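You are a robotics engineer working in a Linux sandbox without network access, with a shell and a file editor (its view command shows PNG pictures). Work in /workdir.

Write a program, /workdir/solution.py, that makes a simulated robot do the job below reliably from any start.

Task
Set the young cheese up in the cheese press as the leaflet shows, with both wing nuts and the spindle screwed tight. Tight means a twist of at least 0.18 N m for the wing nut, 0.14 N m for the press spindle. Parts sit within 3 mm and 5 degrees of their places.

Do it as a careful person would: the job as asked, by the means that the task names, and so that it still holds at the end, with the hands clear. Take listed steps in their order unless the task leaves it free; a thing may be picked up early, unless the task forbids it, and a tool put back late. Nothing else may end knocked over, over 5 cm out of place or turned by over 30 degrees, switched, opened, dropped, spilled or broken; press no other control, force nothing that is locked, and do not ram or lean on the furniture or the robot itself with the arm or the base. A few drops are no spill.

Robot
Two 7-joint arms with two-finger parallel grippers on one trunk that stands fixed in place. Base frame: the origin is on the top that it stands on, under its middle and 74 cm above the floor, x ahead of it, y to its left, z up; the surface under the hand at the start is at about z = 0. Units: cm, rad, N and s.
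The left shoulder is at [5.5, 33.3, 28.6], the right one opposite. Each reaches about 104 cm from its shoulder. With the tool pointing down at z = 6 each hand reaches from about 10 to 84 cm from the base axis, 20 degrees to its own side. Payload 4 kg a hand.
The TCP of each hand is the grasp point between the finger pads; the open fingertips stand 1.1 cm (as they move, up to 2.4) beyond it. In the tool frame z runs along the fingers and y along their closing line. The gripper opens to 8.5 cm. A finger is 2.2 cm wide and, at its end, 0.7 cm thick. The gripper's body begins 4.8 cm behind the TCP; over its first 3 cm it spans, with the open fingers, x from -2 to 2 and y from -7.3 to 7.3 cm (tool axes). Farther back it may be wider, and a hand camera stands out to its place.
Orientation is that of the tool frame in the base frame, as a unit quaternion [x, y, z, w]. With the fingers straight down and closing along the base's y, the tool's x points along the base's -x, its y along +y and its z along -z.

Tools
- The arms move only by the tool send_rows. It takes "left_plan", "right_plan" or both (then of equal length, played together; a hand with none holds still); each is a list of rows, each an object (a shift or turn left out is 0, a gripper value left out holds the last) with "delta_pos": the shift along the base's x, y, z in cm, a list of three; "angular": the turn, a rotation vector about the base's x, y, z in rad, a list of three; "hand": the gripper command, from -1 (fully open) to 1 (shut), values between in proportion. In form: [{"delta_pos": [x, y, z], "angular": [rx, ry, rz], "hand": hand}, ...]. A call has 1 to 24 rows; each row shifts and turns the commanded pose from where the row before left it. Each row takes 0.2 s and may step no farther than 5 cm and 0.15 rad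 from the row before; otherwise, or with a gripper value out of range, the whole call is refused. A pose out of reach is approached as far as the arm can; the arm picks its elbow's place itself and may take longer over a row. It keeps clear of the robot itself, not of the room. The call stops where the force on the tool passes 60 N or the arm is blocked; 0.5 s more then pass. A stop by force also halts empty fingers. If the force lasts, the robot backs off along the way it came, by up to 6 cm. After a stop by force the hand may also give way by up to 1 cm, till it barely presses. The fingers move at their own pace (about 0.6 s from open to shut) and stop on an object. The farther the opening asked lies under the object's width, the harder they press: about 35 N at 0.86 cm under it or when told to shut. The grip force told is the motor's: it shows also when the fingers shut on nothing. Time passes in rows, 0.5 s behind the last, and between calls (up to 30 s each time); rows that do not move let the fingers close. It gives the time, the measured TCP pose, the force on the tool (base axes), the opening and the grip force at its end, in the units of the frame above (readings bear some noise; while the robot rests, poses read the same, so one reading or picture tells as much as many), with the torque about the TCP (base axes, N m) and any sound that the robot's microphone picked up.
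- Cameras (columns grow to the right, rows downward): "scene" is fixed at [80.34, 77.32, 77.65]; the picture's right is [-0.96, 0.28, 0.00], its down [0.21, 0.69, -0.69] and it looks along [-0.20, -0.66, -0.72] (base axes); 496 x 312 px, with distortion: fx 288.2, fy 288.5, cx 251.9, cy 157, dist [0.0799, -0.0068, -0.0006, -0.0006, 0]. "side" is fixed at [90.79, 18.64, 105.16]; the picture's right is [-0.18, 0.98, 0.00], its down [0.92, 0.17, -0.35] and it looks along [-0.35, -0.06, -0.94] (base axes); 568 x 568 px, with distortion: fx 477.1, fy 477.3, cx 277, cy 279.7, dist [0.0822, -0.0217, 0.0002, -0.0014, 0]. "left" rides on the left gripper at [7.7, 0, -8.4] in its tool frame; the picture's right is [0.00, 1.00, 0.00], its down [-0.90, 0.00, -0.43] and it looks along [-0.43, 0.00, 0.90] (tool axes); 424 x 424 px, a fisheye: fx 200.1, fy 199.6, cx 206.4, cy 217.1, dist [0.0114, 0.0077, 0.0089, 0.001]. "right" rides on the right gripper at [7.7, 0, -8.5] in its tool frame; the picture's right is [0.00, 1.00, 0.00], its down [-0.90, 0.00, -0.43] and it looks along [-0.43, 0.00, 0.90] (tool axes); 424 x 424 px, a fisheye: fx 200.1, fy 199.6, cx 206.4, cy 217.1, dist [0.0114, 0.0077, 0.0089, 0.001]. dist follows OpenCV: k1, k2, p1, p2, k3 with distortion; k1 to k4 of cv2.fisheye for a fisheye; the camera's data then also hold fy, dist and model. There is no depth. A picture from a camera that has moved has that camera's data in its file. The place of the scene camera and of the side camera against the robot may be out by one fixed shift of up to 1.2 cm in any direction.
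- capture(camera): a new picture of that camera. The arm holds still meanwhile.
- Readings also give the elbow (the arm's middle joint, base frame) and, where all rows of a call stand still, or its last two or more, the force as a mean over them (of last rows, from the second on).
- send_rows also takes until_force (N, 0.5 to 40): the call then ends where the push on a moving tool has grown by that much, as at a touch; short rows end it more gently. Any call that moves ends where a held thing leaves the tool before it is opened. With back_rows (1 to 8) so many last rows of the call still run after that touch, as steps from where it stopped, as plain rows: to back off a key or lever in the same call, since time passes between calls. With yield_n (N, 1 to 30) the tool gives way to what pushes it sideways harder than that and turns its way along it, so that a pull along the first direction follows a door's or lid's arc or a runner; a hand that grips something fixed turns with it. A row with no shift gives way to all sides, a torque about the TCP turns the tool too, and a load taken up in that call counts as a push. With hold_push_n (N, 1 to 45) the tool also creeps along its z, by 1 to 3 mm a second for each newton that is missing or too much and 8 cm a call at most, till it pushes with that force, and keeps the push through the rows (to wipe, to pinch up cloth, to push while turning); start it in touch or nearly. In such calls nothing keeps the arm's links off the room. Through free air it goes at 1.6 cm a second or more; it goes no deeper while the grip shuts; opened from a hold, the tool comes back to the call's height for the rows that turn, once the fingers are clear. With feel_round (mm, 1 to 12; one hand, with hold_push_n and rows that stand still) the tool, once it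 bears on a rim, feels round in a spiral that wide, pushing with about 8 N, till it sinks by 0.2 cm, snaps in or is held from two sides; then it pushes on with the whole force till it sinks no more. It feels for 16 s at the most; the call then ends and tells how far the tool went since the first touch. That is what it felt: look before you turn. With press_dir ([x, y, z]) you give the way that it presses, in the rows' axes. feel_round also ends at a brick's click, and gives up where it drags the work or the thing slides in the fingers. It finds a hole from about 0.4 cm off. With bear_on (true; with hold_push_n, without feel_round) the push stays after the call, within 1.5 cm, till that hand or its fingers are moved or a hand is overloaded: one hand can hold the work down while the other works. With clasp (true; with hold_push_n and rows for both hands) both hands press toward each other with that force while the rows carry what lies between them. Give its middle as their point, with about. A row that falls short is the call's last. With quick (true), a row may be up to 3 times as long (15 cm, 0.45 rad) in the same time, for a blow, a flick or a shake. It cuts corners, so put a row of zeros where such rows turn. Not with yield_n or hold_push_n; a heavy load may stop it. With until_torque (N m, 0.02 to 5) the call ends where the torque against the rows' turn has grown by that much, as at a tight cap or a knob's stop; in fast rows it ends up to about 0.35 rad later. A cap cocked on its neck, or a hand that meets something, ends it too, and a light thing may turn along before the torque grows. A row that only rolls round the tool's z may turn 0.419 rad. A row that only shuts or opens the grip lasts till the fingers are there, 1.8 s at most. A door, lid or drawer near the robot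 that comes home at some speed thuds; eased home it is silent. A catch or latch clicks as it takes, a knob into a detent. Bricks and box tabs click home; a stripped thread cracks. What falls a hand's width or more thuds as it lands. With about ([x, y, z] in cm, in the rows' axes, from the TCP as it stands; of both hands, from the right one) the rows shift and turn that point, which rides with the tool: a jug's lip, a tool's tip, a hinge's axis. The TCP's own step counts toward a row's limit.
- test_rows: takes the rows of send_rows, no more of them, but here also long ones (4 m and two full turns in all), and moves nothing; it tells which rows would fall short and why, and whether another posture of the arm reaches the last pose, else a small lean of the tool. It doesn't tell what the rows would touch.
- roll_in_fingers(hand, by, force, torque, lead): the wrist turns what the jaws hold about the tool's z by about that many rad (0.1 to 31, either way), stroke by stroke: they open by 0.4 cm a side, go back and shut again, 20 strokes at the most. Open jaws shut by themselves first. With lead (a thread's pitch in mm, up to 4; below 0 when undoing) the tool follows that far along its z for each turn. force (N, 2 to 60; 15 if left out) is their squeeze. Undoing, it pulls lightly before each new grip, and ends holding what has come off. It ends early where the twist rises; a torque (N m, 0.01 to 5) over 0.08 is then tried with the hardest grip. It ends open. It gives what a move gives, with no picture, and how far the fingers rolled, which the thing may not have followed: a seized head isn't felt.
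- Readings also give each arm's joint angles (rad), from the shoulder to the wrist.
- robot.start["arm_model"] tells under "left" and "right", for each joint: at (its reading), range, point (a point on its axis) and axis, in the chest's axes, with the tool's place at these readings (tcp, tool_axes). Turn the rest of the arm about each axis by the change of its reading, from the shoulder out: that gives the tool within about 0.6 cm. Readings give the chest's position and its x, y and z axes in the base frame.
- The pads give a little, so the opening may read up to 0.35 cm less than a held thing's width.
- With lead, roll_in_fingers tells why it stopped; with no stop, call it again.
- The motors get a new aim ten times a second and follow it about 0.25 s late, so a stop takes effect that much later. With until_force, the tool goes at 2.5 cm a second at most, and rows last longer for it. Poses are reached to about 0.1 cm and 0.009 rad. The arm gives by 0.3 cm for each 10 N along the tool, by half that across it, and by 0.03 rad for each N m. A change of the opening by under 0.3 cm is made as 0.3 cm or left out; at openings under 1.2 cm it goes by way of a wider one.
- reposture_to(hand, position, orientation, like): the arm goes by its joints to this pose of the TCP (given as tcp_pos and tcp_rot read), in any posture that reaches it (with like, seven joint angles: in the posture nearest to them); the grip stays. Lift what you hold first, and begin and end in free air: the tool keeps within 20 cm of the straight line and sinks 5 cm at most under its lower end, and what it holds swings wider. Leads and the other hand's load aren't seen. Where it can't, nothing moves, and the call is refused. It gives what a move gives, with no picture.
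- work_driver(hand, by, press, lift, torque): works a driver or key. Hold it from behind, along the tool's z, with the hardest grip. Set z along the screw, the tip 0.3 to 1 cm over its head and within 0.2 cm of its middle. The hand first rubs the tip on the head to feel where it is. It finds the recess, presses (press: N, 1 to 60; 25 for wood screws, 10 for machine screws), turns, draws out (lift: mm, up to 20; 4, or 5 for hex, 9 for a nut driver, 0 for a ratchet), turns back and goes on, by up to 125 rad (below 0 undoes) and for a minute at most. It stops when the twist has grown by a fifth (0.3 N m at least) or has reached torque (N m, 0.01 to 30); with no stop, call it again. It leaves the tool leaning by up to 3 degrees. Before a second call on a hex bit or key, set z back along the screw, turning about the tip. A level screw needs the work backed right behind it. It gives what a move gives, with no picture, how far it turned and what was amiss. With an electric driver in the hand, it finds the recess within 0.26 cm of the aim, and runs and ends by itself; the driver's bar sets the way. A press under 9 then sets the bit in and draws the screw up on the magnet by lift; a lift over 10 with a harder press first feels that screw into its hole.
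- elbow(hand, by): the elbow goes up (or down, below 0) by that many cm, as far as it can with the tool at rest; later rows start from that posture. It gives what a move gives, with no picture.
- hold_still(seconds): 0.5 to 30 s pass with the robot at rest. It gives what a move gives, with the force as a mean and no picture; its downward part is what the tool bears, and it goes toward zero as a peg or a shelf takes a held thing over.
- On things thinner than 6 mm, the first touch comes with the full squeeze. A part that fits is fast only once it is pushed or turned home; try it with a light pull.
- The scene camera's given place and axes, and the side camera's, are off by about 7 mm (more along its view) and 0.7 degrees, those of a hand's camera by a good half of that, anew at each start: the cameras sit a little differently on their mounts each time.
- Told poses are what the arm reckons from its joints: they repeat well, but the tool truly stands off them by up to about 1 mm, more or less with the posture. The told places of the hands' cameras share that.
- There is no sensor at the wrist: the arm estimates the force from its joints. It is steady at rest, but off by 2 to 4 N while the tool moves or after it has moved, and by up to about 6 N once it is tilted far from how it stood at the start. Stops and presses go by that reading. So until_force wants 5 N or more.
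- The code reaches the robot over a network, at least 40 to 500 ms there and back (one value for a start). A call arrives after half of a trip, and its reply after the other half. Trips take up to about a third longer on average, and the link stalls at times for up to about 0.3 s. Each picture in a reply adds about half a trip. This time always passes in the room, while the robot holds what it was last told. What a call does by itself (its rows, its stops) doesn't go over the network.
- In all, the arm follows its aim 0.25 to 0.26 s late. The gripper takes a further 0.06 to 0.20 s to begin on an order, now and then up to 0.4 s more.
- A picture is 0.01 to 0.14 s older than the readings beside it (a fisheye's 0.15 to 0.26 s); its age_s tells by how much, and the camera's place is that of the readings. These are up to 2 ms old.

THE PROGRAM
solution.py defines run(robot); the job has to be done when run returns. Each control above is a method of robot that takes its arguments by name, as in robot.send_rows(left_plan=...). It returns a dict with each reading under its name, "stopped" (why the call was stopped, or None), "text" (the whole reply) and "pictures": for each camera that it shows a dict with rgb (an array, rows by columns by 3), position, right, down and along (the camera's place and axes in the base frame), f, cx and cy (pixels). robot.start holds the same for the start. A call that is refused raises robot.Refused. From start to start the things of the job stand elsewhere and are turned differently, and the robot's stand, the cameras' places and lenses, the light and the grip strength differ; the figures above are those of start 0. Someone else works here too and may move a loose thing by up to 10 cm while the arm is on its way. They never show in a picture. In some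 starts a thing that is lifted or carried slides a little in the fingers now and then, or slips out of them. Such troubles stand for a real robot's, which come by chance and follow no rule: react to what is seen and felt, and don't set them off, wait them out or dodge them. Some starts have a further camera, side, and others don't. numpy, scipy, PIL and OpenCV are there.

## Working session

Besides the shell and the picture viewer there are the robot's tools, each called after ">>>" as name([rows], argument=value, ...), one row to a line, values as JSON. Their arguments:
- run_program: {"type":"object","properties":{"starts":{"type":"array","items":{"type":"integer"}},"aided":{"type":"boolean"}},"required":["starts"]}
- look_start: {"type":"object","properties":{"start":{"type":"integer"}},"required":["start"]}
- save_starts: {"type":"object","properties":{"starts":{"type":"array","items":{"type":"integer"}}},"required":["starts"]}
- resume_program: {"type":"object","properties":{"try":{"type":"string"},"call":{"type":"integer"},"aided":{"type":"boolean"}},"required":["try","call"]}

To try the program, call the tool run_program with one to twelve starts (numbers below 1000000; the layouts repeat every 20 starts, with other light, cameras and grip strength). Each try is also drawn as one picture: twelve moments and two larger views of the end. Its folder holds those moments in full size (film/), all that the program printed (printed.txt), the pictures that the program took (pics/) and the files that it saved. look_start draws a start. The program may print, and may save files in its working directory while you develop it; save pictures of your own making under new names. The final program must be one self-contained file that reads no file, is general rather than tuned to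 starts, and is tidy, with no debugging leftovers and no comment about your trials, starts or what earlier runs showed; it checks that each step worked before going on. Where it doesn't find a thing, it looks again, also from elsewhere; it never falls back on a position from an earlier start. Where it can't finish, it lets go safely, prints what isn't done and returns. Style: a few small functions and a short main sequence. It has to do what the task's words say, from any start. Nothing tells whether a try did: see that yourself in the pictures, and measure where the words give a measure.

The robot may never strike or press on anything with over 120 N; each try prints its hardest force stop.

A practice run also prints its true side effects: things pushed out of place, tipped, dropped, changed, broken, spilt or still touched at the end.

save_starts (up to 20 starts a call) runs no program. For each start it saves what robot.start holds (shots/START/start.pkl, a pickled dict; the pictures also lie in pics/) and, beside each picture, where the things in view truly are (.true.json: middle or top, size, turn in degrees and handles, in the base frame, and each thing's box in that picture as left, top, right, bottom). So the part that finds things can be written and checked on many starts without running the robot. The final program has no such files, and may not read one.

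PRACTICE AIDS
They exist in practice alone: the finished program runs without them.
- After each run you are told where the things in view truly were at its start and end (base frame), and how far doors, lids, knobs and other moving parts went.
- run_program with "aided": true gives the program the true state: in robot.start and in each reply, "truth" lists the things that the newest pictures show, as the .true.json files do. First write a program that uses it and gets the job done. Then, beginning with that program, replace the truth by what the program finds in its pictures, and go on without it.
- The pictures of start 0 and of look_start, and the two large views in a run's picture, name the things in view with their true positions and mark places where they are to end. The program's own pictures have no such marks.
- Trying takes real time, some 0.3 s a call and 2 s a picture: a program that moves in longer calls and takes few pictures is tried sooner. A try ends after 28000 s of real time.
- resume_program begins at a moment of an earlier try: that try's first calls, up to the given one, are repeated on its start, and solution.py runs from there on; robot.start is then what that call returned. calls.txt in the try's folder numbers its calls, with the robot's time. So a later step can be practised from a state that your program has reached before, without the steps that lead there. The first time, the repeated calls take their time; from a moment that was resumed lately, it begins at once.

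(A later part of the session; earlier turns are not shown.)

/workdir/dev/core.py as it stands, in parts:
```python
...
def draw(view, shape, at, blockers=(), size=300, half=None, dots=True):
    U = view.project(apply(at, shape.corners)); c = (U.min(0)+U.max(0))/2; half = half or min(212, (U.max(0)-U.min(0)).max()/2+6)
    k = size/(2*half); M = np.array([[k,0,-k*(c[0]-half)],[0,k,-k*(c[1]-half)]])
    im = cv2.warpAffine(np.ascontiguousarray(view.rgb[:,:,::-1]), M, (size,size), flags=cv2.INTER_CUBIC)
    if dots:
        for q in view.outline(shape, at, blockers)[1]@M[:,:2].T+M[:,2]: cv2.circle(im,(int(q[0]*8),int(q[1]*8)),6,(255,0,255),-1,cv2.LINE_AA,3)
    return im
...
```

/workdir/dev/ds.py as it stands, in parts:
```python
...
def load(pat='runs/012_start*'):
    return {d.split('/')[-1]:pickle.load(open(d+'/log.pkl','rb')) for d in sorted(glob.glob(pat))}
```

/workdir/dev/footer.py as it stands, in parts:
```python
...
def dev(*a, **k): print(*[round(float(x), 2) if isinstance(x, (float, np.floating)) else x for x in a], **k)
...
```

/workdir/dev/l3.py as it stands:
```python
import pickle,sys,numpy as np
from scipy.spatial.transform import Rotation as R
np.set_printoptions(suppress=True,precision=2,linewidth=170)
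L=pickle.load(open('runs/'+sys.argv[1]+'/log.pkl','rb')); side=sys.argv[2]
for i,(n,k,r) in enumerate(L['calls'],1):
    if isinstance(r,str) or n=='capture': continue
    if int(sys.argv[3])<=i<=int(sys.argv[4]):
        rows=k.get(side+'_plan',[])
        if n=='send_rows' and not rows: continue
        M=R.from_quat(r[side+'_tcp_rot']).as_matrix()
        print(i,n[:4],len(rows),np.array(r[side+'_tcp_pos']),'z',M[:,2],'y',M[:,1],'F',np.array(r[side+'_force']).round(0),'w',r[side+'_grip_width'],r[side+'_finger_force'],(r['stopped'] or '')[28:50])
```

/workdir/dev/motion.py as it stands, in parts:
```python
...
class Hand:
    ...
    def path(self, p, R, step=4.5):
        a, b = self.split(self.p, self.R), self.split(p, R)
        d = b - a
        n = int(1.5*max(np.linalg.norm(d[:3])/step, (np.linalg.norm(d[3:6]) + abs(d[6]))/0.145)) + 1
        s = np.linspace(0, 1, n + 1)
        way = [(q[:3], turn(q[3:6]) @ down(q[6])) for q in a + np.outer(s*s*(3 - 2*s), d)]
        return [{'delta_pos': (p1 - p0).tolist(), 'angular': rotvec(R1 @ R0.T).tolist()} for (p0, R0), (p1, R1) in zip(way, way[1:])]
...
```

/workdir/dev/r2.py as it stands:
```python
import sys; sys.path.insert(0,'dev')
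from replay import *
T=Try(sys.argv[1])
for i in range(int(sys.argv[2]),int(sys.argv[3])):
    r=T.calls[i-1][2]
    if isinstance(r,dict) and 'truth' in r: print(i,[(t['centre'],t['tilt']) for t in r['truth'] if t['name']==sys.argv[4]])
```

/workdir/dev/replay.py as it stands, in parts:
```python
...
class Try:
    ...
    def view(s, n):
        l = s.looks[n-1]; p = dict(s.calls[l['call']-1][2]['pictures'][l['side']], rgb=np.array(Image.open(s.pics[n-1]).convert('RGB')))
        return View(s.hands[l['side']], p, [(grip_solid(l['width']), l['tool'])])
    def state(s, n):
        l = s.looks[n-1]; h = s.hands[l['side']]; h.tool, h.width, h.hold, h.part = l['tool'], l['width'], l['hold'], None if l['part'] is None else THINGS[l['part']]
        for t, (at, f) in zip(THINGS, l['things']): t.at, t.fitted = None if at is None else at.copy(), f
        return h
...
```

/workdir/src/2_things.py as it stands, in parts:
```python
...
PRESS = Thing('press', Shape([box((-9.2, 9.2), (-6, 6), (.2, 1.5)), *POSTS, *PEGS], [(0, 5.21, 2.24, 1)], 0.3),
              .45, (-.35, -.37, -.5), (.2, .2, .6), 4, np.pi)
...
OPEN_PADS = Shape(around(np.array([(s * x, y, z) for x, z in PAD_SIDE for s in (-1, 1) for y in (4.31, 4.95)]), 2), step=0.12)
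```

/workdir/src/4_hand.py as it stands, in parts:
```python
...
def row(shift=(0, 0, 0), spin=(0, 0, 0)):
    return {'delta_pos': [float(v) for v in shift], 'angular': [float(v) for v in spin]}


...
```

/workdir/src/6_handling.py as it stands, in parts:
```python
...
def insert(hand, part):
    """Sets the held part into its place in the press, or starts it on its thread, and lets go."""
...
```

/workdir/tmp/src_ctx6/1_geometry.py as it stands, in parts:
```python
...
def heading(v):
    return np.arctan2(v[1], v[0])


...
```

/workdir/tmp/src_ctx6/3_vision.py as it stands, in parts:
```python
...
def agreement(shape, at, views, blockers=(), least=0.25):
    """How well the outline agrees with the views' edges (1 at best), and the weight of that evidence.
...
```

>>> run_program(starts=[60,61,62,63,65,66,70,71,74,79], aided=true)

```text
start 60: the program ran to its end; ended at 1258 s after 596 calls; force stops 1, the hardest at 60 N; side effects: none; picture: runs/028_start60/film.png
truly, at the start (base frame, cm): cheese press middle [44.3, 12.9, 7.5], turned -97.0 degrees; draining disc middle [60.3, -13.8, 2.0], turned 86.0 degrees; cheese mould middle [69.7, -11.5, 3.3], turned -109.0 degrees; young cheese middle [48.6, -9.5, 3.0], turned -32.0 degrees; wooden follower middle [40.5, -23.0, 2.8], turned 67.0 degrees; crossbar middle [61.4, 37.6, 1.6], turned -86.0 degrees; press spindle middle [47.5, 46.1, 3.3], turned -72.0 degrees; wing nut middle [52.9, 29.5, 1.9], turned 43.0 degrees; wing nut middle [58.3, 52.0, 1.9], turned -108.0 degrees; mould parts board middle [52.4, -19.3, 0.8], turned 86.0 degrees; spindle parts board middle [52.1, 39.6, 1.9], turned 87.0 degrees
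truly, at the end (base frame, cm): cheese press middle [44.3, 12.9, 7.5], turned -97.0 degrees; draining disc middle [60.3, -13.8, 2.0], turned 86.0 degrees; cheese mould middle [69.7, -11.5, 3.3], turned -109.0 degrees; young cheese middle [48.7, -9.6, 3.0], turned -32.0 degrees; wooden follower middle [62.0, 16.7, 2.0], turned 156.0 degrees; crossbar middle [61.4, 37.6, 1.6], turned -86.0 degrees; press spindle middle [48.4, 46.4, 3.1], turned 18.0 degrees; wing nut middle [52.9, 29.5, 1.9], turned 43.0 degrees; wing nut middle [53.4, -25.5, 1.9], turned -14.0 degrees; spindle parts board middle [52.1, 39.6, 1.9], turned 87.0 degrees; mould parts board middle [52.4, -19.3, 0.8], turned 86.0 degrees; kitchen door lever middle [22.9, -69.4, 28.1], turned to -0.0 degrees (shut 0.0, open 40.0); cheese press leaflet middle [24.8, 7.6, 13.3], turned 92.0 degrees
truly, parts that move: kitchen door lever turns from 0 (shut) to 40 (open) degrees: -0 at the start, -0 to -0 on the way, -0 at the end
Trying the wing nut again: the wing nut cannot be gripped properly as it lies
Trying the wing nut again: stopped in row 1 (right hand): the force on the tool passed its limit at 60 N (the readings are from af
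Trying the wing nut again: the wing nut cannot be gripped properly as it lies
Trying the wing nut again: the wing nut slipped out of the fingers
Trying the wing nut again: the wing nut cannot be gripped properly as it lies
Trying the follower again: the follower cannot be gripped properly as it lies
calls 596 shots 120 real 1771 cpu 76 mem 295

start 61: the program ran to its end; ended at 1394 s after 633 calls; force stops 0; side effects: press nut on the floor; picture: runs/028_start61/film.png
truly, at the start (base frame, cm): cheese press middle [44.2, 12.2, 7.5], turned 16.0 degrees; draining disc middle [55.0, -9.3, 2.0], turned 98.0 degrees; cheese mould middle [59.3, -16.9, 3.6], turned -80.0 degrees; young cheese middle [43.4, -18.7, 3.0], turned 17.0 degrees; wooden follower middle [50.0, -27.2, 2.8], turned -166.0 degrees; crossbar middle [59.6, 43.0, 1.6], turned 70.0 degrees; press spindle middle [44.1, 46.4, 3.3], turned 14.0 degrees; wing nut middle [44.0, 28.4, 1.9], turned -123.0 degrees; wing nut middle [49.9, 52.4, 1.1], turned 29.0 degrees; spindle parts board middle [49.0, 38.5, 1.9], turned 90.0 degrees; cheese press leaflet middle [20.0, 2.7, 13.3], turned 89.0 degrees; mould parts board middle [48.3, -16.2, 0.8], turned 98.0 degrees
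truly, at the end (base frame, cm): cheese press middle [44.2, 12.2, 7.5], turned 16.0 degrees; draining disc middle [55.0, -9.3, 2.0], turned 98.0 degrees; cheese mould middle [59.3, -16.9, 3.6], turned -80.0 degrees; young cheese middle [43.4, -18.7, 3.0], turned 17.0 degrees; wooden follower middle [50.0, -27.2, 2.8], turned -166.0 degrees; crossbar middle [41.6, 21.2, 2.7], turned 61.0 degrees; press spindle middle [44.4, 45.5, 3.1], turned -75.0 degrees; wing nut middle [80.8, 21.0, -72.8], turned -106.0 degrees; wing nut middle [45.5, 32.2, 1.9], turned 74.0 degrees; mould parts board middle [48.3, -16.2, 0.8], turned 98.0 degrees; cheese press leaflet middle [20.0, 2.7, 13.3], turned 89.0 degrees; spindle parts board middle [49.0, 38.5, 1.9], turned 90.0 degrees
truly, parts that move: kitchen door lever turns from 0 (shut) to 40 (open) degrees: -0 at the start, -0 to -0 on the way, -0 at the end
Trying the wing nut again: the wing nut has moved
Trying the wing nut again: the wing nut cannot be gripped properly as it lies
Trying the wing nut again: the wing nut cannot be gripped properly as it lies
Gave up the crossbar was not found
calls 633 shots 147 real 1973 cpu 211 mem 295

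start 62: the program ran to its end; ended at 1182 s after 539 calls; force stops 0; side effects: none; picture: runs/028_start62/film.png
truly, at the start (base frame, cm): cheese press middle [44.0, -1.7, 7.5], turned 82.0 degrees; draining disc middle [59.5, -27.7, 2.0], turned 94.0 degrees; cheese mould middle [65.1, -45.9, 3.6], turned -12.0 degrees; young cheese middle [45.5, -31.9, 3.0], turned 143.0 degrees; wooden follower middle [54.8, -38.7, 2.8], turned -8.0 degrees; crossbar middle [63.6, 32.5, 1.6], turned -126.0 degrees; press spindle middle [47.2, 31.7, 3.3], turned 52.0 degrees; wing nut middle [45.9, 14.7, 1.9], turned -154.0 degrees; wing nut middle [48.8, 39.6, 0.8], turned 22.0 degrees; cheese press leaflet middle [25.0, -6.0, 13.3], turned 90.0 degrees; spindle parts board middle [54.0, 23.5, 1.9], turned 90.0 degrees; mould parts board middle [52.5, -34.2, 0.8], turned 94.0 degrees
truly, at the end (base frame, cm): cheese press middle [44.0, -1.7, 7.5], turned 82.0 degrees; draining disc middle [59.6, -13.7, 0.4], turned -136.0 degrees; cheese mould middle [65.1, -45.9, 3.6], turned -12.0 degrees; young cheese middle [45.5, -31.9, 3.0], turned 143.0 degrees; wooden follower middle [54.8, -38.7, 2.8], turned -8.0 degrees; crossbar middle [63.6, 32.5, 1.6], turned -126.0 degrees; press spindle middle [48.0, 31.1, 3.1], turned -38.0 degrees; wing nut middle [30.9, -37.9, 1.1], turned 28.0 degrees; wing nut middle [66.5, -30.9, 1.7], turned -120.0 degrees; mould parts board middle [52.5, -34.2, 0.8], turned 94.0 degrees; cheese press leaflet middle [25.0, -6.0, 13.3], turned 90.0 degrees; spindle parts board middle [54.0, 23.5, 1.9], turned 90.0 degrees
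Trying the wing nut again: the wing nut cannot be gripped properly as it lies
Trying the wing nut again: the wing nut cannot be gripped properly as it lies
Trying the wing nut again: the fingers did not get the wing nut off its place
calls 539 shots 113 real 1805 cpu 111 mem 285

start 63: the program ran to its end; ended at 1088 s after 451 calls; force stops 0; side effects: none; picture: runs/028_start63/film.png
truly, at the start (base frame, cm): cheese press middle [49.7, -3.6, 7.5], turned -46.0 degrees; draining disc middle [61.5, -29.5, 2.0], turned 90.0 degrees; cheese mould middle [66.5, -43.8, 3.6], turned 168.0 degrees; young cheese middle [48.2, -20.4, 2.6], turned -107.0 degrees; wooden follower middle [41.8, -41.7, 2.8], turned -18.0 degrees; crossbar middle [64.9, 33.1, 1.6], turned -109.0 degrees; press spindle middle [45.9, 24.3, 4.7], turned 93.0 degrees; wing nut middle [51.2, 17.2, 1.9], turned 12.0 degrees; wing nut middle [52.0, 25.9, 1.9], turned -120.0 degrees; mould parts board middle [54.0, -35.5, 0.8], turned 90.0 degrees; cheese press leaflet middle [27.0, -10.1, 13.3], turned 89.0 degrees; spindle parts board middle [54.4, 24.8, 1.9], turned 93.0 degrees
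truly, at the end (base frame, cm): cheese press middle [49.7, -3.6, 7.5], turned -46.0 degrees; draining disc middle [61.5, -29.5, 2.0], turned 90.0 degrees; cheese mould middle [66.5, -43.8, 3.6], turned 168.0 degrees; young cheese middle [48.2, -20.4, 2.6], turned -107.0 degrees; wooden follower middle [41.8, -41.7, 2.8], turned -18.0 degrees; crossbar middle [62.3, 19.7, 1.6], turned -115.0 degrees; press spindle middle [45.9, 24.3, 4.7], turned 93.0 degrees; wing nut middle [49.5, -31.6, 1.9], turned 3.0 degrees; wing nut middle [52.0, 25.9, 1.9], turned -120.0 degrees; spindle parts board middle [54.4, 24.8, 1.9], turned 93.0 degrees; mould parts board middle [54.0, -35.5, 0.8], turned 90.0 degrees; cheese press leaflet middle [27.0, -10.1, 13.3], turned 89.0 degrees
Trying the wing nut again: the wing nut has moved
Trying the wing nut again: the wing nut cannot be gripped properly as it lies
calls 451 shots 99 real 1593 cpu 135 mem 283

start 65: the program ran to its end; ended at 801 s after 391 calls; force stops 0; side effects: none; picture: runs/028_start65/film.png
truly, at the start (base frame, cm): cheese press middle [44.4, 1.2, 7.5], turned 167.0 degrees; draining disc middle [56.3, -18.1, 2.0], turned 88.0 degrees; cheese mould middle [62.4, -36.7, 3.3], turned -66.0 degrees; young cheese middle [46.2, -15.0, 3.0], turned -36.0 degrees; wooden follower middle [56.0, -26.4, 2.8], turned 61.0 degrees; crossbar middle [55.6, 47.2, 1.6], turned 101.0 degrees; press spindle middle [41.3, 38.4, 3.3], turned 167.0 degrees; wing nut middle [49.2, 18.3, 1.1], turned 2.0 degrees; wing nut middle [50.1, 43.0, 1.9], turned 98.0 degrees; mould parts board middle [48.6, -23.9, 0.8], turned 88.0 degrees; spindle parts board middle [48.9, 34.4, 1.9], turned 91.0 degrees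; cheese press leaflet middle [19.7, -0.8, 13.3], turned 93.0 degrees
truly, at the end (base frame, cm): cheese press middle [44.4, 1.2, 7.5], turned 167.0 degrees; draining disc middle [42.8, -29.4, 1.2], turned 74.0 degrees; cheese mould middle [62.4, -36.7, 3.3], turned -66.0 degrees; young cheese middle [46.1, -15.4, 3.0], turned -38.0 degrees; wooden follower middle [56.0, -26.4, 2.8], turned 61.0 degrees; crossbar middle [55.6, 47.2, 1.6], turned 101.0 degrees; press spindle middle [41.5, 39.4, 3.1], turned 77.0 degrees; wing nut middle [52.8, 27.7, 1.9], turned -6.0 degrees; wing nut middle [50.1, 43.0, 1.9], turned 98.0 degrees; mould parts board middle [48.6, -23.9, 0.8], turned 88.0 degrees; spindle parts board middle [48.9, 34.4, 1.9], turned 91.0 degrees; cheese press leaflet middle [19.7, -0.8, 13.3], turned 93.0 degrees; rotor parts board middle [36.2, -36.5, -23.3], turned 90.0 degrees
truly, parts that move: kitchen door lever turns from 0 (shut) to 40 (open) degrees: -0 at the start, -0 to -0 on the way, -0 at the end
calls 391 shots 84 real 1288 cpu 75 mem 283

start 66: the program ran to its end; ended at 811 s after 400 calls; force stops 0; side effects: none; picture: runs/028_start66/film.png
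truly, at the start (base frame, cm): cheese press middle [44.1, -7.4, 7.5], turned 77.0 degrees; draining disc middle [60.8, -28.2, 2.0], turned 103.0 degrees; cheese mould middle [67.3, -39.8, 3.6], turned -160.0 degrees; young cheese middle [58.9, -37.2, 3.0], turned -175.0 degrees; wooden follower middle [51.9, -40.8, 2.8], turned 50.0 degrees; crossbar middle [64.8, 23.9, 1.6], turned 89.0 degrees; press spindle middle [53.7, 31.4, 3.3], turned 40.0 degrees; wing nut middle [51.0, 12.8, 1.9], turned 66.0 degrees; wing nut middle [52.2, 37.0, 1.9], turned -16.0 degrees; mould parts board middle [54.9, -35.8, 0.8], turned 103.0 degrees; cheese press leaflet middle [25.0, -6.0, 13.3], turned 90.0 degrees; spindle parts board middle [55.3, 24.0, 1.9], turned 89.0 degrees
truly, at the end (base frame, cm): cheese press middle [44.1, -7.4, 7.5], turned 77.0 degrees; draining disc middle [59.9, -13.8, 0.4], turned -56.0 degrees; cheese mould middle [67.3, -39.8, 3.6], turned -160.0 degrees; young cheese middle [58.9, -37.2, 3.0], turned -175.0 degrees; wooden follower middle [51.9, -40.8, 2.8], turned 50.0 degrees; crossbar middle [64.8, 23.9, 1.6], turned 89.0 degrees; press spindle middle [54.3, 30.7, 3.1], turned -50.0 degrees; wing nut middle [47.4, 17.9, 1.9], turned 120.0 degrees; wing nut middle [52.2, 37.0, 1.9], turned -16.0 degrees; mould parts board middle [54.9, -35.8, 0.8], turned 103.0 degrees; spindle parts board middle [55.3, 24.0, 1.9], turned 89.0 degrees; cheese press leaflet middle [25.0, -6.0, 13.3], turned 90.0 degrees
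Trying the wing nut again: the wing nut has moved
Trying the wing nut again: the wing nut cannot be gripped properly as it lies
Trying the wing nut again: stopped in row 2 (left hand): the held thing left the tool; the commanded pose is now the measured one
calls 400 shots 87 real 1165 cpu 68 mem 283

start 70: the program ran to its end; ended at 2017 s after 982 calls; force stops 0; side effects: none; picture: runs/028_start70/film.png
truly, at the start (base frame, cm): cheese press middle [50.5, -3.1, 7.5], turned 15.0 degrees; draining disc middle [60.8, -25.8, 2.0], turned 87.0 degrees; cheese mould middle [49.2, -34.6, 3.6], turned -73.0 degrees; young cheese middle [44.3, -23.9, 3.0], turned -137.0 degrees; wooden follower middle [42.8, -42.4, 2.8], turned 72.0 degrees; crossbar middle [62.5, 30.5, 1.6], turned -69.0 degrees; press spindle middle [47.2, 38.6, 3.3], turned 87.0 degrees; wing nut middle [53.3, 10.4, 1.1], turned 107.0 degrees; wing nut middle [53.2, 42.7, 1.3], turned -123.0 degrees; spindle parts board middle [54.0, 28.5, 1.9], turned 90.0 degrees; cheese press leaflet middle [25.1, 8.2, 13.3], turned 85.0 degrees; mould parts board middle [52.9, -31.4, 0.8], turned 87.0 degrees
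truly, at the end (base frame, cm): cheese press middle [50.5, -3.1, 7.5], turned 15.0 degrees; draining disc middle [60.7, -25.9, 2.0], turned 87.0 degrees; cheese mould middle [49.2, -34.8, 3.6], turned -74.0 degrees; young cheese middle [44.2, -24.0, 3.0], turned -136.0 degrees; wooden follower middle [31.9, 39.3, 2.0], turned -109.0 degrees; crossbar middle [62.5, 30.5, 1.6], turned -69.0 degrees; press spindle middle [48.1, 38.6, 3.1], turned -2.0 degrees; wing nut middle [51.4, 22.7, 1.9], turned 19.0 degrees; wing nut middle [53.2, 42.7, 1.3], turned -123.0 degrees; spindle parts board middle [54.0, 28.5, 1.9], turned 90.0 degrees; mould parts board middle [52.9, -31.5, 0.8], turned 87.0 degrees; cheese press leaflet middle [25.1, 8.2, 13.3], turned 85.0 degrees
truly, parts that move: kitchen door lever turns from 0 (shut) to 40 (open) degrees: -0 at the start, -0 to -0 on the way, -0 at the end
Trying the wing nut again: the wing nut cannot be gripped properly as it lies
Trying the wing nut again: the fingers did not get the wing nut off its place
Trying the wing nut again: the wing nut cannot be gripped properly as it lies
Trying the wing nut again: the wing nut cannot be gripped properly as it lies
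Trying the wing nut again: the wing nut cannot be gripped properly as it lies
Trying the wing nut again: the wing nut cannot be gripped properly as it lies
Trying the wing nut again: the wing nut slipped out of the fingers
Trying the follower again: the follower cannot be gripped properly as it lies
Trying the follower again: the follower cannot be gripped properly as it lies
Trying the follower again: the follower cannot be gripped properly as it lies
Trying the follower again: the follower cannot be gripped properly as it lies
Trying the follower again: the follower cannot be gripped properly as it lies
Trying the follower again: the follower cannot be gripped properly as it lies
Trying the follower again: the follower cannot be gripped properly as it lies
calls 982 shots 190 real 2818 cpu 119 mem 283

start 71: the program ran to its end; ended at 1062 s after 489 calls; force stops 0; side effects: none; picture: runs/028_start71/film.png
truly, at the start (base frame, cm): cheese press middle [45.7, 4.1, 7.5], turned 86.0 degrees; draining disc middle [56.5, -19.5, 2.0], turned 90.0 degrees; cheese mould middle [44.0, -39.8, 3.4], turned 69.0 degrees; young cheese middle [40.9, -11.3, 2.7], turned 135.0 degrees; wooden follower middle [38.0, -28.3, 2.8], turned -75.0 degrees; crossbar middle [58.2, 40.9, 1.6], turned 65.0 degrees; press spindle middle [36.7, 50.0, 3.9], turned 113.0 degrees; wing nut middle [53.8, 18.1, 1.1], turned 164.0 degrees; wing nut middle [45.9, 43.6, 1.9], turned 134.0 degrees; cheese press leaflet middle [19.6, 4.5, 13.3], turned 93.0 degrees; spindle parts board middle [47.6, 33.9, 1.9], turned 91.0 degrees; mould parts board middle [49.0, -25.5, 0.8], turned 90.0 degrees
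truly, at the end (base frame, cm): cheese press middle [45.7, 4.1, 7.5], turned 86.0 degrees; draining disc middle [56.5, -19.5, 2.0], turned 90.0 degrees; cheese mould middle [44.0, -39.8, 3.4], turned 69.0 degrees; young cheese middle [40.9, -11.3, 2.7], turned 135.0 degrees; wooden follower middle [38.0, -28.3, 2.8], turned -75.0 degrees; crossbar middle [50.8, 20.9, 2.4], turned 65.0 degrees; press spindle middle [36.7, 50.0, 3.9], turned 113.0 degrees; wing nut middle [44.9, -31.5, 1.6], turned 29.0 degrees; wing nut middle [45.9, 43.6, 1.9], turned 134.0 degrees; spindle parts board middle [47.6, 33.9, 1.9], turned 91.0 degrees; mould parts board middle [49.0, -25.5, 0.8], turned 90.0 degrees; kitchen door lever middle [17.9, -74.4, 28.1], turned to -0.0 degrees (shut 0.0, open 40.0)
truly, parts that move: kitchen door lever turns from 0 (shut) to 40 (open) degrees: -0 at the start, -0 to -0 on the way, -0 at the end
Trying the wing nut again: the wing nut cannot be gripped properly as it lies
Gave up the crossbar was not found
calls 489 shots 110 real 1661 cpu 154 mem 291

start 74: the program ran to its end; ended at 1248 s after 530 calls; force stops 0; side effects: none; picture: runs/028_start74/film.png
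truly, at the start (base frame, cm): cheese press middle [51.7, -2.3, 7.5], turned 178.0 degrees; draining disc middle [61.5, -24.5, 2.0], turned 90.0 degrees; cheese mould middle [37.4, -36.4, 3.3], turned -162.0 degrees; young cheese middle [44.1, -24.1, 3.0], turned -152.0 degrees; wooden follower middle [48.5, -40.1, 2.8], turned 39.0 degrees; crossbar middle [64.7, 33.4, 1.6], turned 124.0 degrees; press spindle middle [50.4, 40.3, 3.3], turned 51.0 degrees; wing nut middle [47.7, 9.5, 1.1], turned 164.0 degrees; wing nut middle [51.7, 31.0, 1.9], turned -31.0 degrees; cheese press leaflet middle [25.0, 11.5, 13.3], turned 85.0 degrees; spindle parts board middle [54.0, 28.5, 1.9], turned 90.0 degrees; mould parts board middle [54.0, -30.5, 0.8], turned 90.0 degrees
truly, at the end (base frame, cm): cheese press middle [51.7, -2.3, 7.5], turned 178.0 degrees; draining disc middle [60.4, -12.7, 0.4], turned -88.0 degrees; cheese mould middle [37.4, -36.4, 3.3], turned -162.0 degrees; young cheese middle [44.1, -24.1, 3.0], turned -152.0 degrees; wooden follower middle [48.5, -40.1, 2.8], turned 39.0 degrees; crossbar middle [64.7, 33.4, 1.6], turned 124.0 degrees; press spindle middle [49.7, 40.9, 3.1], turned 141.0 degrees; wing nut middle [47.7, 9.5, 1.1], turned 164.0 degrees; wing nut middle [39.1, 48.2, 1.1], turned -178.0 degrees; mould parts board middle [54.0, -30.5, 0.8], turned 90.0 degrees; spindle parts board middle [54.0, 28.5, 1.9], turned 90.0 degrees; cheese press leaflet middle [25.0, 11.5, 13.3], turned 85.0 degrees
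Looking again: the views of the left camera do not agree on the press
Trying the wing nut again: the wing nut cannot be gripped properly as it lies
Trying the wing nut again: the wing nut cannot be gripped properly as it lies
Trying the wing nut again: the fingers did not get the wing nut off its place
Gave up the draining disc was not found
calls 530 shots 124 real 1713 cpu 153 mem 289

start 79: the program ran to its end; ended at 868 s after 444 calls; force stops 0; side effects: none; picture: runs/028_start79/film.png
truly, at the start (base frame, cm): cheese press middle [45.4, -3.6, 7.5], turned -1.0 degrees; draining disc middle [56.5, -29.5, 2.0], turned 90.0 degrees; cheese mould middle [34.9, -21.4, 3.3], turned -104.0 degrees; young cheese middle [46.5, -25.6, 3.0], turned -57.0 degrees; wooden follower middle [51.0, -44.9, 2.8], turned 133.0 degrees; crossbar middle [59.8, 35.8, 1.6], turned -105.0 degrees; press spindle middle [45.8, 27.8, 3.3], turned 89.0 degrees; wing nut middle [42.7, 18.7, 1.9], turned -139.0 degrees; wing nut middle [40.7, 35.0, 1.9], turned 12.0 degrees; spindle parts board middle [50.0, 25.3, 1.9], turned 92.0 degrees; cheese press leaflet middle [19.8, -6.4, 13.3], turned 91.0 degrees; mould parts board middle [49.0, -35.5, 0.8], turned 90.0 degrees
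truly, at the end (base frame, cm): cheese press middle [45.4, -3.6, 7.5], turned -1.0 degrees; draining disc middle [56.5, -29.5, 2.0], turned 90.0 degrees; cheese mould middle [34.9, -21.4, 3.3], turned -104.0 degrees; young cheese middle [46.5, -25.6, 3.0], turned -57.0 degrees; wooden follower middle [51.0, -44.9, 2.8], turned 133.0 degrees; crossbar middle [57.5, 31.5, 1.6], turned -91.0 degrees; press spindle middle [46.7, 27.8, 3.1], turned -1.0 degrees; wing nut middle [42.7, 18.7, 1.9], turned -139.0 degrees; wing nut middle [41.0, -37.1, 1.9], turned -160.0 degrees; spindle parts board middle [50.0, 25.3, 1.9], turned 92.0 degrees; mould parts board middle [49.0, -35.5, 0.8], turned 90.0 degrees
Trying the wing nut again: the wing nut cannot be gripped properly as it lies
Trying the wing nut again: the wing nut cannot be gripped properly as it lies
Trying the wing nut again: the fingers did not get the wing nut off its place
calls 444 shots 94 real 1338 cpu 74 mem 283
```

```bash
cd /workdir; cat > dev/s1.sh <<'E'
#!/bin/bash
# compact story of a run
for r in "$@"; do echo "=== $r"; grep -aE "Trying|roomiest|closed|in place\?|Gave|PICKED" runs/$r/dev.txt | uniq | sed -E -e 's/^(\[[0-9/]*\])*//' -e 's/Trying the [a-z ]* again: /!! /' -e 's/roomiest [a-z ]*/ room /' -e 's/in place\? [a-z ]*\[[^]]*\]/@/' -e 's/closed [a-z ]*/ cl /' -e 's/the [a-z ]* cannot be gripped properly as it lies/OUT/' | tr -s ' ' | cut -c1-70 | awk '{printf "%s |", $0} /!!|PICKED/{print ""}' | cut -c1-230; done
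E
chmod +x dev/s1.sh; dev/s1.sh 028_start60 028_start70
```

```text
=== 028_start60
@ 1.2 | room 10 3.68 1.8 [58.15 52.13 3.59 0.01 0.01 -0. 0.92] | cl 1.8 32.8 |PICKED wing nut |
@ 179.6 | room 23 0.68 2.7 [52.87 15.56 2.53 -0. -0. 0. 0.43] | cl 1.64 32.6 |!! OUT |
@ 178.7 | room 2 2.86 4 [61.98 18.41 2.24 0. -0. 0. -0.85] | cl 3.96 32.4 | cl 1.8 32.6 |PICKED wing nut |
@ 130.6 | room 22 2.08 2.7 [ 33.88 -24.39 2.69 -0. 0. 0. -0.4 ] |!! stopped in row 1 (right hand): the force on the tool passed its lim |
@ 129.7 | room 22 1.77 2.3 [ 34.01 -24.48 2.65 -0. -0. 0. -0.3 ] | cl 2.08 32.6 |!! OUT |
@ 127.1 | room 2 3.85 4 [ 53.29 -26.18 3.23 0. 0. 0. 1.42] | cl 4.0 32.8 |!! the wing nut slipped out of the fingers |
@ 0.7 | room 5 3.99 1.8 [ 53.98 -25.82 3.73 0.01 -0.01 0. 0.37] | cl 1.8 32.8 |PICKED wing nut |
@ 88.6 | room 1 1.32 4 [ 54.65 -37.9 2.27 -0. -0.02 0. -0.05] | cl 3.88 32.6 | cl 1.68 32.6 |PICKED wing nut |
@ 1.6 | room 53 1.09 2.8 [49.74 0.43 2.68 -0. 0. 0. -1.32] | cl 1.68 33.3 |!! OUT |
@ 1.0 | room 5 3.95 1.8 [ 53.31 -25.4 3.7 -0. -0.02 0. -0.41] | cl 1.8 32.7 |PICKED wing nut |
@ 0.5 | room 92 5.41 2.4 [ 40.4 -22.73 5.1 0.01 0.01 -0. -0.08] | cl 2.4 32.9 |PICKED follower |
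@ 0.1 | room 79 1.63 2.4 [52.36 2.12 4.28 0. 0. -0. -0.51] | cl 2.36 32.7 |PICKED follower |
@ 113.2 | room 29 0.41 5.2 [41.3 0.11 3.07 -0. -0. 0. -0.04] | cl 5.16 31.9 |!! OUT |
@ 114.3 | room 1 2.32 4.9 [ 51.15 -38.21 3.57 0. -0. 0. -0.5 ] | cl 4.92 32.7 | cl 2.36 33.0 |PICKED follower |
=== 028_start70
@ 0.4 | room 8 1.62 1.8 [53.24 10.21 2.97 -0.01 -0. 0. -0.83] | cl 1.8 30.7 |PICKED wing nut |
@ 130.5 | room 2 1.86 4 [51.05 12. 2.51 0. 0. 0. -1.23] | cl 4.0 31.0 | cl 1.8 30.9 |PICKED wing nut |
@ 89.8 | room 52 1.36 2.8 [ 55.62 -24.32 3.4 -0. 0. 0. -0.7 ] | cl 1.96 31.1 |!! OUT |
@ 90.9 | room 2 2.39 4 [ 31.68 -27.71 2.26 0. -0. 0. 1.07] | cl 0.4 26.4 |!! the fingers did not get the wing nut off its place |
@ 1.7 | room 4 1.38 1.8 [ 31.05 -30.32 2.84 -0.14 0.07 0. 1.14] | cl 1.8 30.9 |PICKED wing nut |
@ 127.9 | room 42 1.57 3.4 [ 38.4 -16.64 2.57 -0. 0. 0. -1.36] | cl 1.67 30.5 |!! OUT |
@ 179.2 | room 66 2.75 1.8 [ 31.55 -28.75 2.77 0.01 0.15 -0. -0.22] | cl 1.64 30.3 |!! OUT |
@ 179.8 | room 67 2.78 1.8 [ 31.58 -28.44 2.8 0.01 0.15 -0. -0.24] | cl 1.64 30.8 |!! OUT |
@ 179.0 | room 62 2.71 1.8 [ 30.83 -27.78 2.73 -0. 0.15 0. -0.2 ] | cl 1.64 31.0 |!! OUT |
@ 178.7 | room 66 2.72 1.8 [ 31.64 -28.36 2.74 -0. 0.15 0. -0.18] | cl 1.64 30.4 |!! the wing nut slipped out of the fingers |
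@ 88.2 | room 2 2.82 4 [ 31.32 -27.51 2.26 -0.03 0.01 0. 0.83] | cl 3.89 30.7 | cl 1.67 30.9 |PICKED wing nut |
@ 88.8 | room 2 2.31 4 [ 55.63 -12.99 2.3 0.02 0.01 -0. -1.35] | cl 3.89 31.1 | cl 1.67 30.6 |PICKED wing nut |
@ 0.5 | room 95 1.89 2.4 [ 42.79 -42.62 5.09 0.01 0. -0. -0.01] | cl 2.39 31.0 |PICKED follower |
@ 114.4 | room 1 1.23 4.9 [ 56.57 -11.31 3.61 0. -0. 0. -2.06] | cl 4.88 30.9 | cl 2.32 31.1 |PICKED follower |
@ 115.0 | room 36 1.6 5.3 [ 52.53 -30.62 3.73 -0. -0. 0. 0.79] | cl 5.17 30.4 |!! OUT |
@ 114.6 | room 69 3.47 5.0 [ 31.4 -28.79 2.92 -0. 0.15 0. -0.16] | cl 3.89 30.7 |!! OUT |
@ 114.3 | room 74 3.5 5.0 [ 31.67 -30.23 2.96 -0.01 0.15 0. -0.02] | cl 3.92 30.3 |!! OUT |
@ 114.5 | room 76 3.54 5.0 [ 31.65 -30.23 3. -0.02 0.15 0. 0.02] | cl 3.89 30.1 |!! OUT |
@ 114.6 | room 74 3.52 5.0 [ 31.77 -30.11 2.98 -0.04 0.15 0. 0.12] | cl 4.61 30.7 |!! OUT |
@ 114.8 | room 68 2.89 5.0 [ 31.71 -29.56 3.01 -0. 0. 0. -1.01] | cl 4.84 31.3 |!! OUT |
@ 115.1 | room 72 3.51 5.0 [ 31.54 -28.71 2.96 -0.04 0.14 0. 0.1 ] | cl 3.89 30.0 |!! OUT |
@ 114.4 | room 2 2.76 4.9 [ 31.53 -29.18 3.64 0. -0. 0. -1.33] | cl 4.91 30.8 | cl 2.36 30.7 |PICKED follower |
```

```bash
cd /workdir; export OMP_NUM_THREADS=1; grep -an "STOP.*60 N" -B6 runs/028_start60/dev.txt | cut -c1-200; C=$(grep -a "STOP.*60 N" runs/028_start60/dev.txt | sed -E 's/.*STOP ([0-9]+).*/\1/'); python3 dev/l3.py 028_start60 right $((C-9)) $((C+3)); python3 - <<E
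import pickle
L=pickle.load(open('runs/028_start60/log.pkl','rb'))['calls']
for i in range($C-4,$C+1): print(i+1,L[i][0],L[i][2].get('right_joint angles'),L[i][2].get('right_elbow'))
print(L[$C-1][1]); print(L[$C-1][2]['text'][:700])
E
```

```text
61-holder [ 6.53  1.47 -0.86] 0.47
62-roomiest wing nut 22 2.08 2.7 [ 33.88 -24.39   2.69  -0.     0.     0.    -0.4 ]
63-[210/46]  recheck wing nut [-0.   -0.01  0.01] 130.6 0.68
64-  last view 0.73
65-[213/47]  recheck wing nut [-0.01  0.01  0.  ] 129.8 0.67
66-  last view 0.64
67:STOP 214 stopped in row 1 (right hand): the force on the tool passed its limit at 60 N (the readings are from after the
205 send 2 [ 33.77 -24.3   12.35] z [ 0.  0. -1.] y [0.74 0.67 0.  ] F [-1.  1. -1.] w 4.08 0.1 
206 send 24 [ 33.98 -24.36  12.31] z [-0.    0.01 -1.  ] y [-0.07 -1.   -0.01] F [-1.  0. -1.] w 4.08 0.1 
207 send 2 [ 33.98 -24.36  12.3 ] z [-0.    0.01 -1.  ] y [-0.08 -1.   -0.01] F [-1.  1. -1.] w 4.08 0.0 
208 send 8 [ 33.85 -24.41   7.64] z [-0.   -0.01 -1.  ] y [-0.1  -1.    0.01] F [ 1.  0. -1.] w 4.08 0.1 
209 hold 0 [ 33.86 -24.41   7.67] z [ 0.   -0.01 -1.  ] y [-0.1  -1.    0.01] F [ 1.  0. -1.] w 4.08 0.0 
211 send 9 [ 33.85 -24.42   2.76] z [-0.  0. -1.] y [-0.1 -1.  -0. ] F [-0.  1. -0.] w 4.08 0.0 
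212 hold 0 [ 33.86 -24.42   2.77] z [-0.  0. -1.] y [-0.1 -1.  -0. ] F [-0.  1. -0.] w 4.08 0.1 
214 send 2 [ 33.8  -24.45   2.79] z [-0.  0. -1.] y [-0.09 -1.    0.  ] F [-1.  1. -0.] w 2.48 0.0 ): the force on the to
217 send 2 [ 33.9  -24.41   2.8 ] z [-0.  0. -1.] y [-0.09 -1.   -0.  ] F [-1.  0. -0.] w 3.44 0.1 
211 send_rows [0.382, 0.555, 0.12, 2.363, -0.281, 0.239, -0.101] [26.8, -25.19, 64.31]
212 hold_still [0.382, 0.553, 0.12, 2.363, -0.281, 0.239, -0.101] [26.8, -25.19, 64.31]
213 capture None None
214 send_rows [0.382, 0.553, 0.12, 2.365, -0.276, 0.239, -0.098] [26.8, -25.2, 64.41]
215 send_rows [0.382, 0.553, 0.12, 2.363, -0.276, 0.241, -0.098] [26.81, -25.2, 64.3]
{'right_plan': [{'hand': 1.0}, {}]}
t: 490.1
left_tcp_pos: [46.04, 39.92, 30.01]
left_tcp_rot: [1.0, 0.002, -0.001, -0.001]
left_force: [0.2, -0.6, -0.2]
left_mean force: [0.51, -0.79, -0.15]
left_wrist_torque: [0.06, 0.01, 0.15]
left_grip_width: 5.04
left_finger_force: 0.1
left_joint angles: [-0.295, 0.257, -0.161, 1.588, 0.044, 1.302, 0.126]
left_elbow: [15.88, 36.61, 69.3]
right_tcp_pos: [33.8, -24.45, 2.79]
right_tcp_rot: [0.999, -0.043, -0.002, 0.0]
right_force: [-0.8, 0.9, -0.3]
right_mean force: [-0.47, 1.18, 1.6]
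right_wrist_torque: [0.0, -0.14, 0.34]
right_grip_width: 2.48
right_finger_force: 0.0
right_joint angles: [0.382, 0.553, 0.12, 2.365, -0.276, 0.239, -0.098]
right_elbow: [26.8, -25.2, 64.41]
right joints allow
```

```bash
cd /workdir; export OMP_NUM_THREADS=1; for r in 61 71; do grep -an "guess crossbar" runs/028_start$r/dev.txt | tail -22 | cut -c1-110 | awk 'NR%3==1'; python3 dev/r2.py 028_start$r 400 640 crossbar | grep -v '\[\]' | uniq -f1 | tail -1; done;  grep -an "guess draining" runs/028_start74/dev.txt | tail -32 | cut -c1-110; grep -a "mount" runs/028_start74/dev.txt | cut -c1-250 | sed -E 's/^(\[[0-9/]*\])*//'
```

```text
237:  guess crossbar [41.2  20.07  1.81] 7 0.26
241:  guess crossbar [40.66 -5.54 -0.5 ] 18 0.26
244:  guess crossbar [ 56.36 -26.42  -0.34] 26 0.26
247:  guess crossbar [44.95 44.35  1.88] 6 0.17
270:  guess crossbar [ 42.47 -28.23  -0.33] 30 0.25
273:  guess crossbar [54.5  -0.92  0.87] 20 0.25
296:[627/145][630/146][633/147]  guess crossbar [40.95 -5.26 -0.73] 9 0.3
299:  guess crossbar [39.9  -4.58  2.2 ] 6 0.23
500 [([41.6, 21.2, 2.7], 90)]
138:  guess crossbar [51.45 20.49  1.45] 26 0.4
141:  guess crossbar [39.88 45.32 -0.47] 13 0.2
163:  guess crossbar [51.23 20.61  0.76] 21 0.44
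166:  guess crossbar [ 55.42 -27.11  -0.66] 2 0.31
169:  guess crossbar [40.27 31.52 -0.17] 13 0.12
184:  guess crossbar [ 33.38 -29.98   1.33] 29 0.25
187:  guess crossbar [ 55.3  -26.88  -0.53] 9 0.28
190:  guess crossbar [41.38 38.09  0.13] 15 0.16
400 [([50.8, 20.9, 2.4], 80)]
149:  guess draining disc [ 48.61 -40.66   1.44] 14 0.63
150:  guess draining disc [48.24 39.35  2.42] 42 0.48
151:  guess draining disc [66.22 21.67  2.38] 42 0.23
152:  guess draining disc [39.63 27.45  2.84] 34 0.41
153:  guess draining disc [ 37.87 -36.52   1.16] 16 0.69
154:  guess draining disc [ 43.73 -24.05   2.73] 44 0.64
155:  guess draining disc [ 50.86 -63.86  -0.52] 11 0.34
169:[453/103][456/104][459/105]  guess draining disc [ 38.04 -36.45   0.3 ] 16 0.61
170:  guess draining disc [ 42.05 -20.39   0.04] 3 0.35
171:  guess draining disc [ 37.03 -35.35   3.62] 35 0.44
172:  guess draining disc [ 36.12 -38.24   0.19] 20 0.46
173:  guess draining disc [ 39.1  -56.46   2.78] 38 0.2
174:  guess draining disc [ 36.37 -37.82   2.79] 42 0.34
177:  guess draining disc [ 60.3  -12.75   0.03] 5 0.74
178:  guess draining disc [ 48.87 -40.45   0.89] 9 0.66
179:  guess draining disc [47.14 37.56  2.73] 26 0.36
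180:  guess draining disc [ 40.81 -63.51   0.5 ] 14 0.3
181:  guess draining disc [ 43.88 -24.19   3.05] 37 0.74
182:  guess draining disc [72.88 -5.51  1.83] 44 0.44
183:  guess draining disc [72.04  1.64  3.11] 48 0.55
184:  guess draining disc [41.96 27.91  1.54] 28 0.2
212:[494/114][497/115][500/116]  guess draining disc [ 43.99 -24.02   3.17] 39 0.62
213:  guess draining disc [ 43.99 -24.02   3.18] 39 0.64
214:  guess draining disc [ 49.15 -41.29   0.87] 26 0.39
217:  guess draining disc [ 48.65 -40.52   1.  ] 23 0.6
218:  guess draining disc [ 60.33 -12.77   0.2 ] 5 0.66
219:  guess draining disc [48.03 39.02  1.53] 38 0.46
220:  guess draining disc [ 37.78 -36.49   0.68] 9 0.57
221:  guess draining disc [48.04 39.06  1.58] 39 0.45
222:  guess draining disc [ 73.96 -35.23   2.23] 48 0.44
223:  guess draining disc [38.36 20.79  1.8 ] 31 0.28
224:  guess draining disc [ 74.78 -10.98   3.03] 22 0.35
mount left [ 0.2  -0.39 -0.77] [-2.13 -0.49 -1.67] [51.81 -2.4   0.  ] 0.59
mount left [-0.44  0.56 -0.33] [-0.47  0.27 -0.02] [51.68 -2.39  0.  ] 0.74
mount right [-0.24  0.19  1.06] [-0.5  -0.25  0.23] [51.74 -2.33  0.  ] 0.77Traceback (most recent call last):
  File "/workdir/dev/r2.py", line 5, in <module>
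    r=T.calls[i-1][2]
      ~~~~~~~^^^^^
IndexError: list index out of range
Traceback (most recent call last):
  File "/workdir/dev/r2.py", line 5, in <module>
    r=T.calls[i-1][2]
      ~~~~~~~^^^^^
IndexError: list index out of range
```

```bash
cd /workdir; export OMP_NUM_THREADS=1; grep -anE "drain|PICKED" runs/028_start74/dev.txt | sed -n '1,200p' | grep -E "60\.[0-9]* +-12|\]\[|PICKED" | cut -c1-120 | tail -22; grep -ah "guess draining" runs/02[578]*/dev.txt | grep -a "\]\[" | awk '{gsub(/\]/,"",$0); if ($(NF-2)<0.5 && $(NF-2)>-0.3 && $NF>0.6) printf "%s ", $NF}'
```

```text
39:PICKED wing nut
61:PICKED wing nut
73:PICKED wing nut
85:PICKED wing nut
118:PICKED wing nut
119:[362/80][365/81][368/82]  guess draining disc [ 61.52 -24.52   1.63] 1 0.94
128:PICKED draining disc
129:[390/86][393/87][396/88]  guess draining disc [ 60.43 -12.81  -0.27] 7 0.68
130:  guess draining disc [ 60.4  -12.74  -0.2 ] 3 0.74
134:[401/89][404/90][407/91]  guess draining disc [ 60.42 -12.79  -0.19] 5 0.79
135:  guess draining disc [ 60.42 -12.77  -0.07] 0 0.8
141:[414/92][417/93][420/94]  guess draining disc [50.4  12.    1.96] 29 0.28
148:  guess draining disc [ 60.42 -12.74   0.06] 1 0.74
169:[453/103][456/104][459/105]  guess draining disc [ 38.04 -36.45   0.3 ] 16 0.61
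177:  guess draining disc [ 60.3  -12.75   0.03] 5 0.74
212:[494/114][497/115][500/116]  guess draining disc [ 43.99 -24.02   3.17] 39 0.62
218:  guess draining disc [ 60.33 -12.77   0.2 ] 5 0.66
0.91 0.87 0.84 0.82 0.84 0.83 0.84 0.84 0.84 0.84 0.82 0.84 0.83 0.83 0.83 0.89 0.83 0.9 0.89 0.9 0.93 0.93 0.93 0.92 0.93 0.93 0.93 0.94 0.93 0.92 0.91 0.91 0.87 0.68 0.79 0.61 
```

```bash
cd /workdir; export OMP_NUM_THREADS=1; grep -ah "mount " runs/02[34578]*/dev.txt | awk '{printf "%s\n", $NF}' | sort -n | uniq -c | awk '{printf "%s:%s ", $2,$1}'; echo; grep -a "mount\|guess press" runs/027_start74/dev.txt runs/028_start74/dev.txt | sed -E 's/(\[[0-9]*\/[0-9]*\])*//g' | cut -c1-120 | head -8
cat > dev/r7.py <<'E'
import sys; sys.path.insert(0,'dev')
from replay import *
T=Try('028_start74'); h=T.hands['left']; T.state(9); good=h.mount.copy(); print(good[:3,3])
l=[l for l in T.looks if l['side']=='left' and not np.allclose(l['mount'],np.eye(4))][0]; bad=l['mount']; print(bad[:3,3], PRESS.at[:3,3], heading(PRESS.at[:,0])*57)
at=T.looks[-1]['things'][0][0]; ims=[]
for m in np.eye(4),bad,good:
    h.mount=m; row=[]
    for n in range(9,14):
        v=T.view(n); row.append(draw(v,PRESS.shape,at if m is not np.eye(4) else PRESS.at,size=260,half=100))
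    v.blockers=[]; print(agreement(OPEN_PADS,T.looks[12]['tool'],[v])[0]); ims.append(np.hstack(row))
cv2.imwrite('tmp/p1.png',np.vstack(ims))
E
python3 dev/r7.py
```

```text
0.59:1 0.7:10 0.71:6 0.72:5 0.73:12 0.74:17 0.75:19 0.76:14 0.77:10 0.78:7 
runs/027_start74/dev.txt:  guess press [52.01 -2.61  0.  ] 0 0.44
runs/027_start74/dev.txt:  guess press [31.25 23.44 -0.  ] 0 0.14
runs/027_start74/dev.txt:  guess press [58.6 60.4 -0. ] 0 -0.0
runs/027_start74/dev.txt:  guess press [ 60.72 -38.3    0.  ] 0 0.12
runs/027_start74/dev.txt:  guess press [ 79.08 -25.51  -0.  ] 0 0.06
runs/027_start74/dev.txt:  guess press [20.46 61.34  0.  ] 0 0.05
runs/027_start74/dev.txt:  guess press [ 33.98 -27.93   0.  ] 0 0.11
runs/027_start74/dev.txt:mount left [-0.54  0.54 -0.38] [-0.53  0.49 -0.18] [51.69 -2.4   0.  ] 0.73
[-0.44  0.56 -0.33]
[ 0.2  -0.39 -0.77] [52.13 -1.58  0.  ] 176.89208148772795
0.026973794228522474
0.12683329224165002
0.6844418129517852
```

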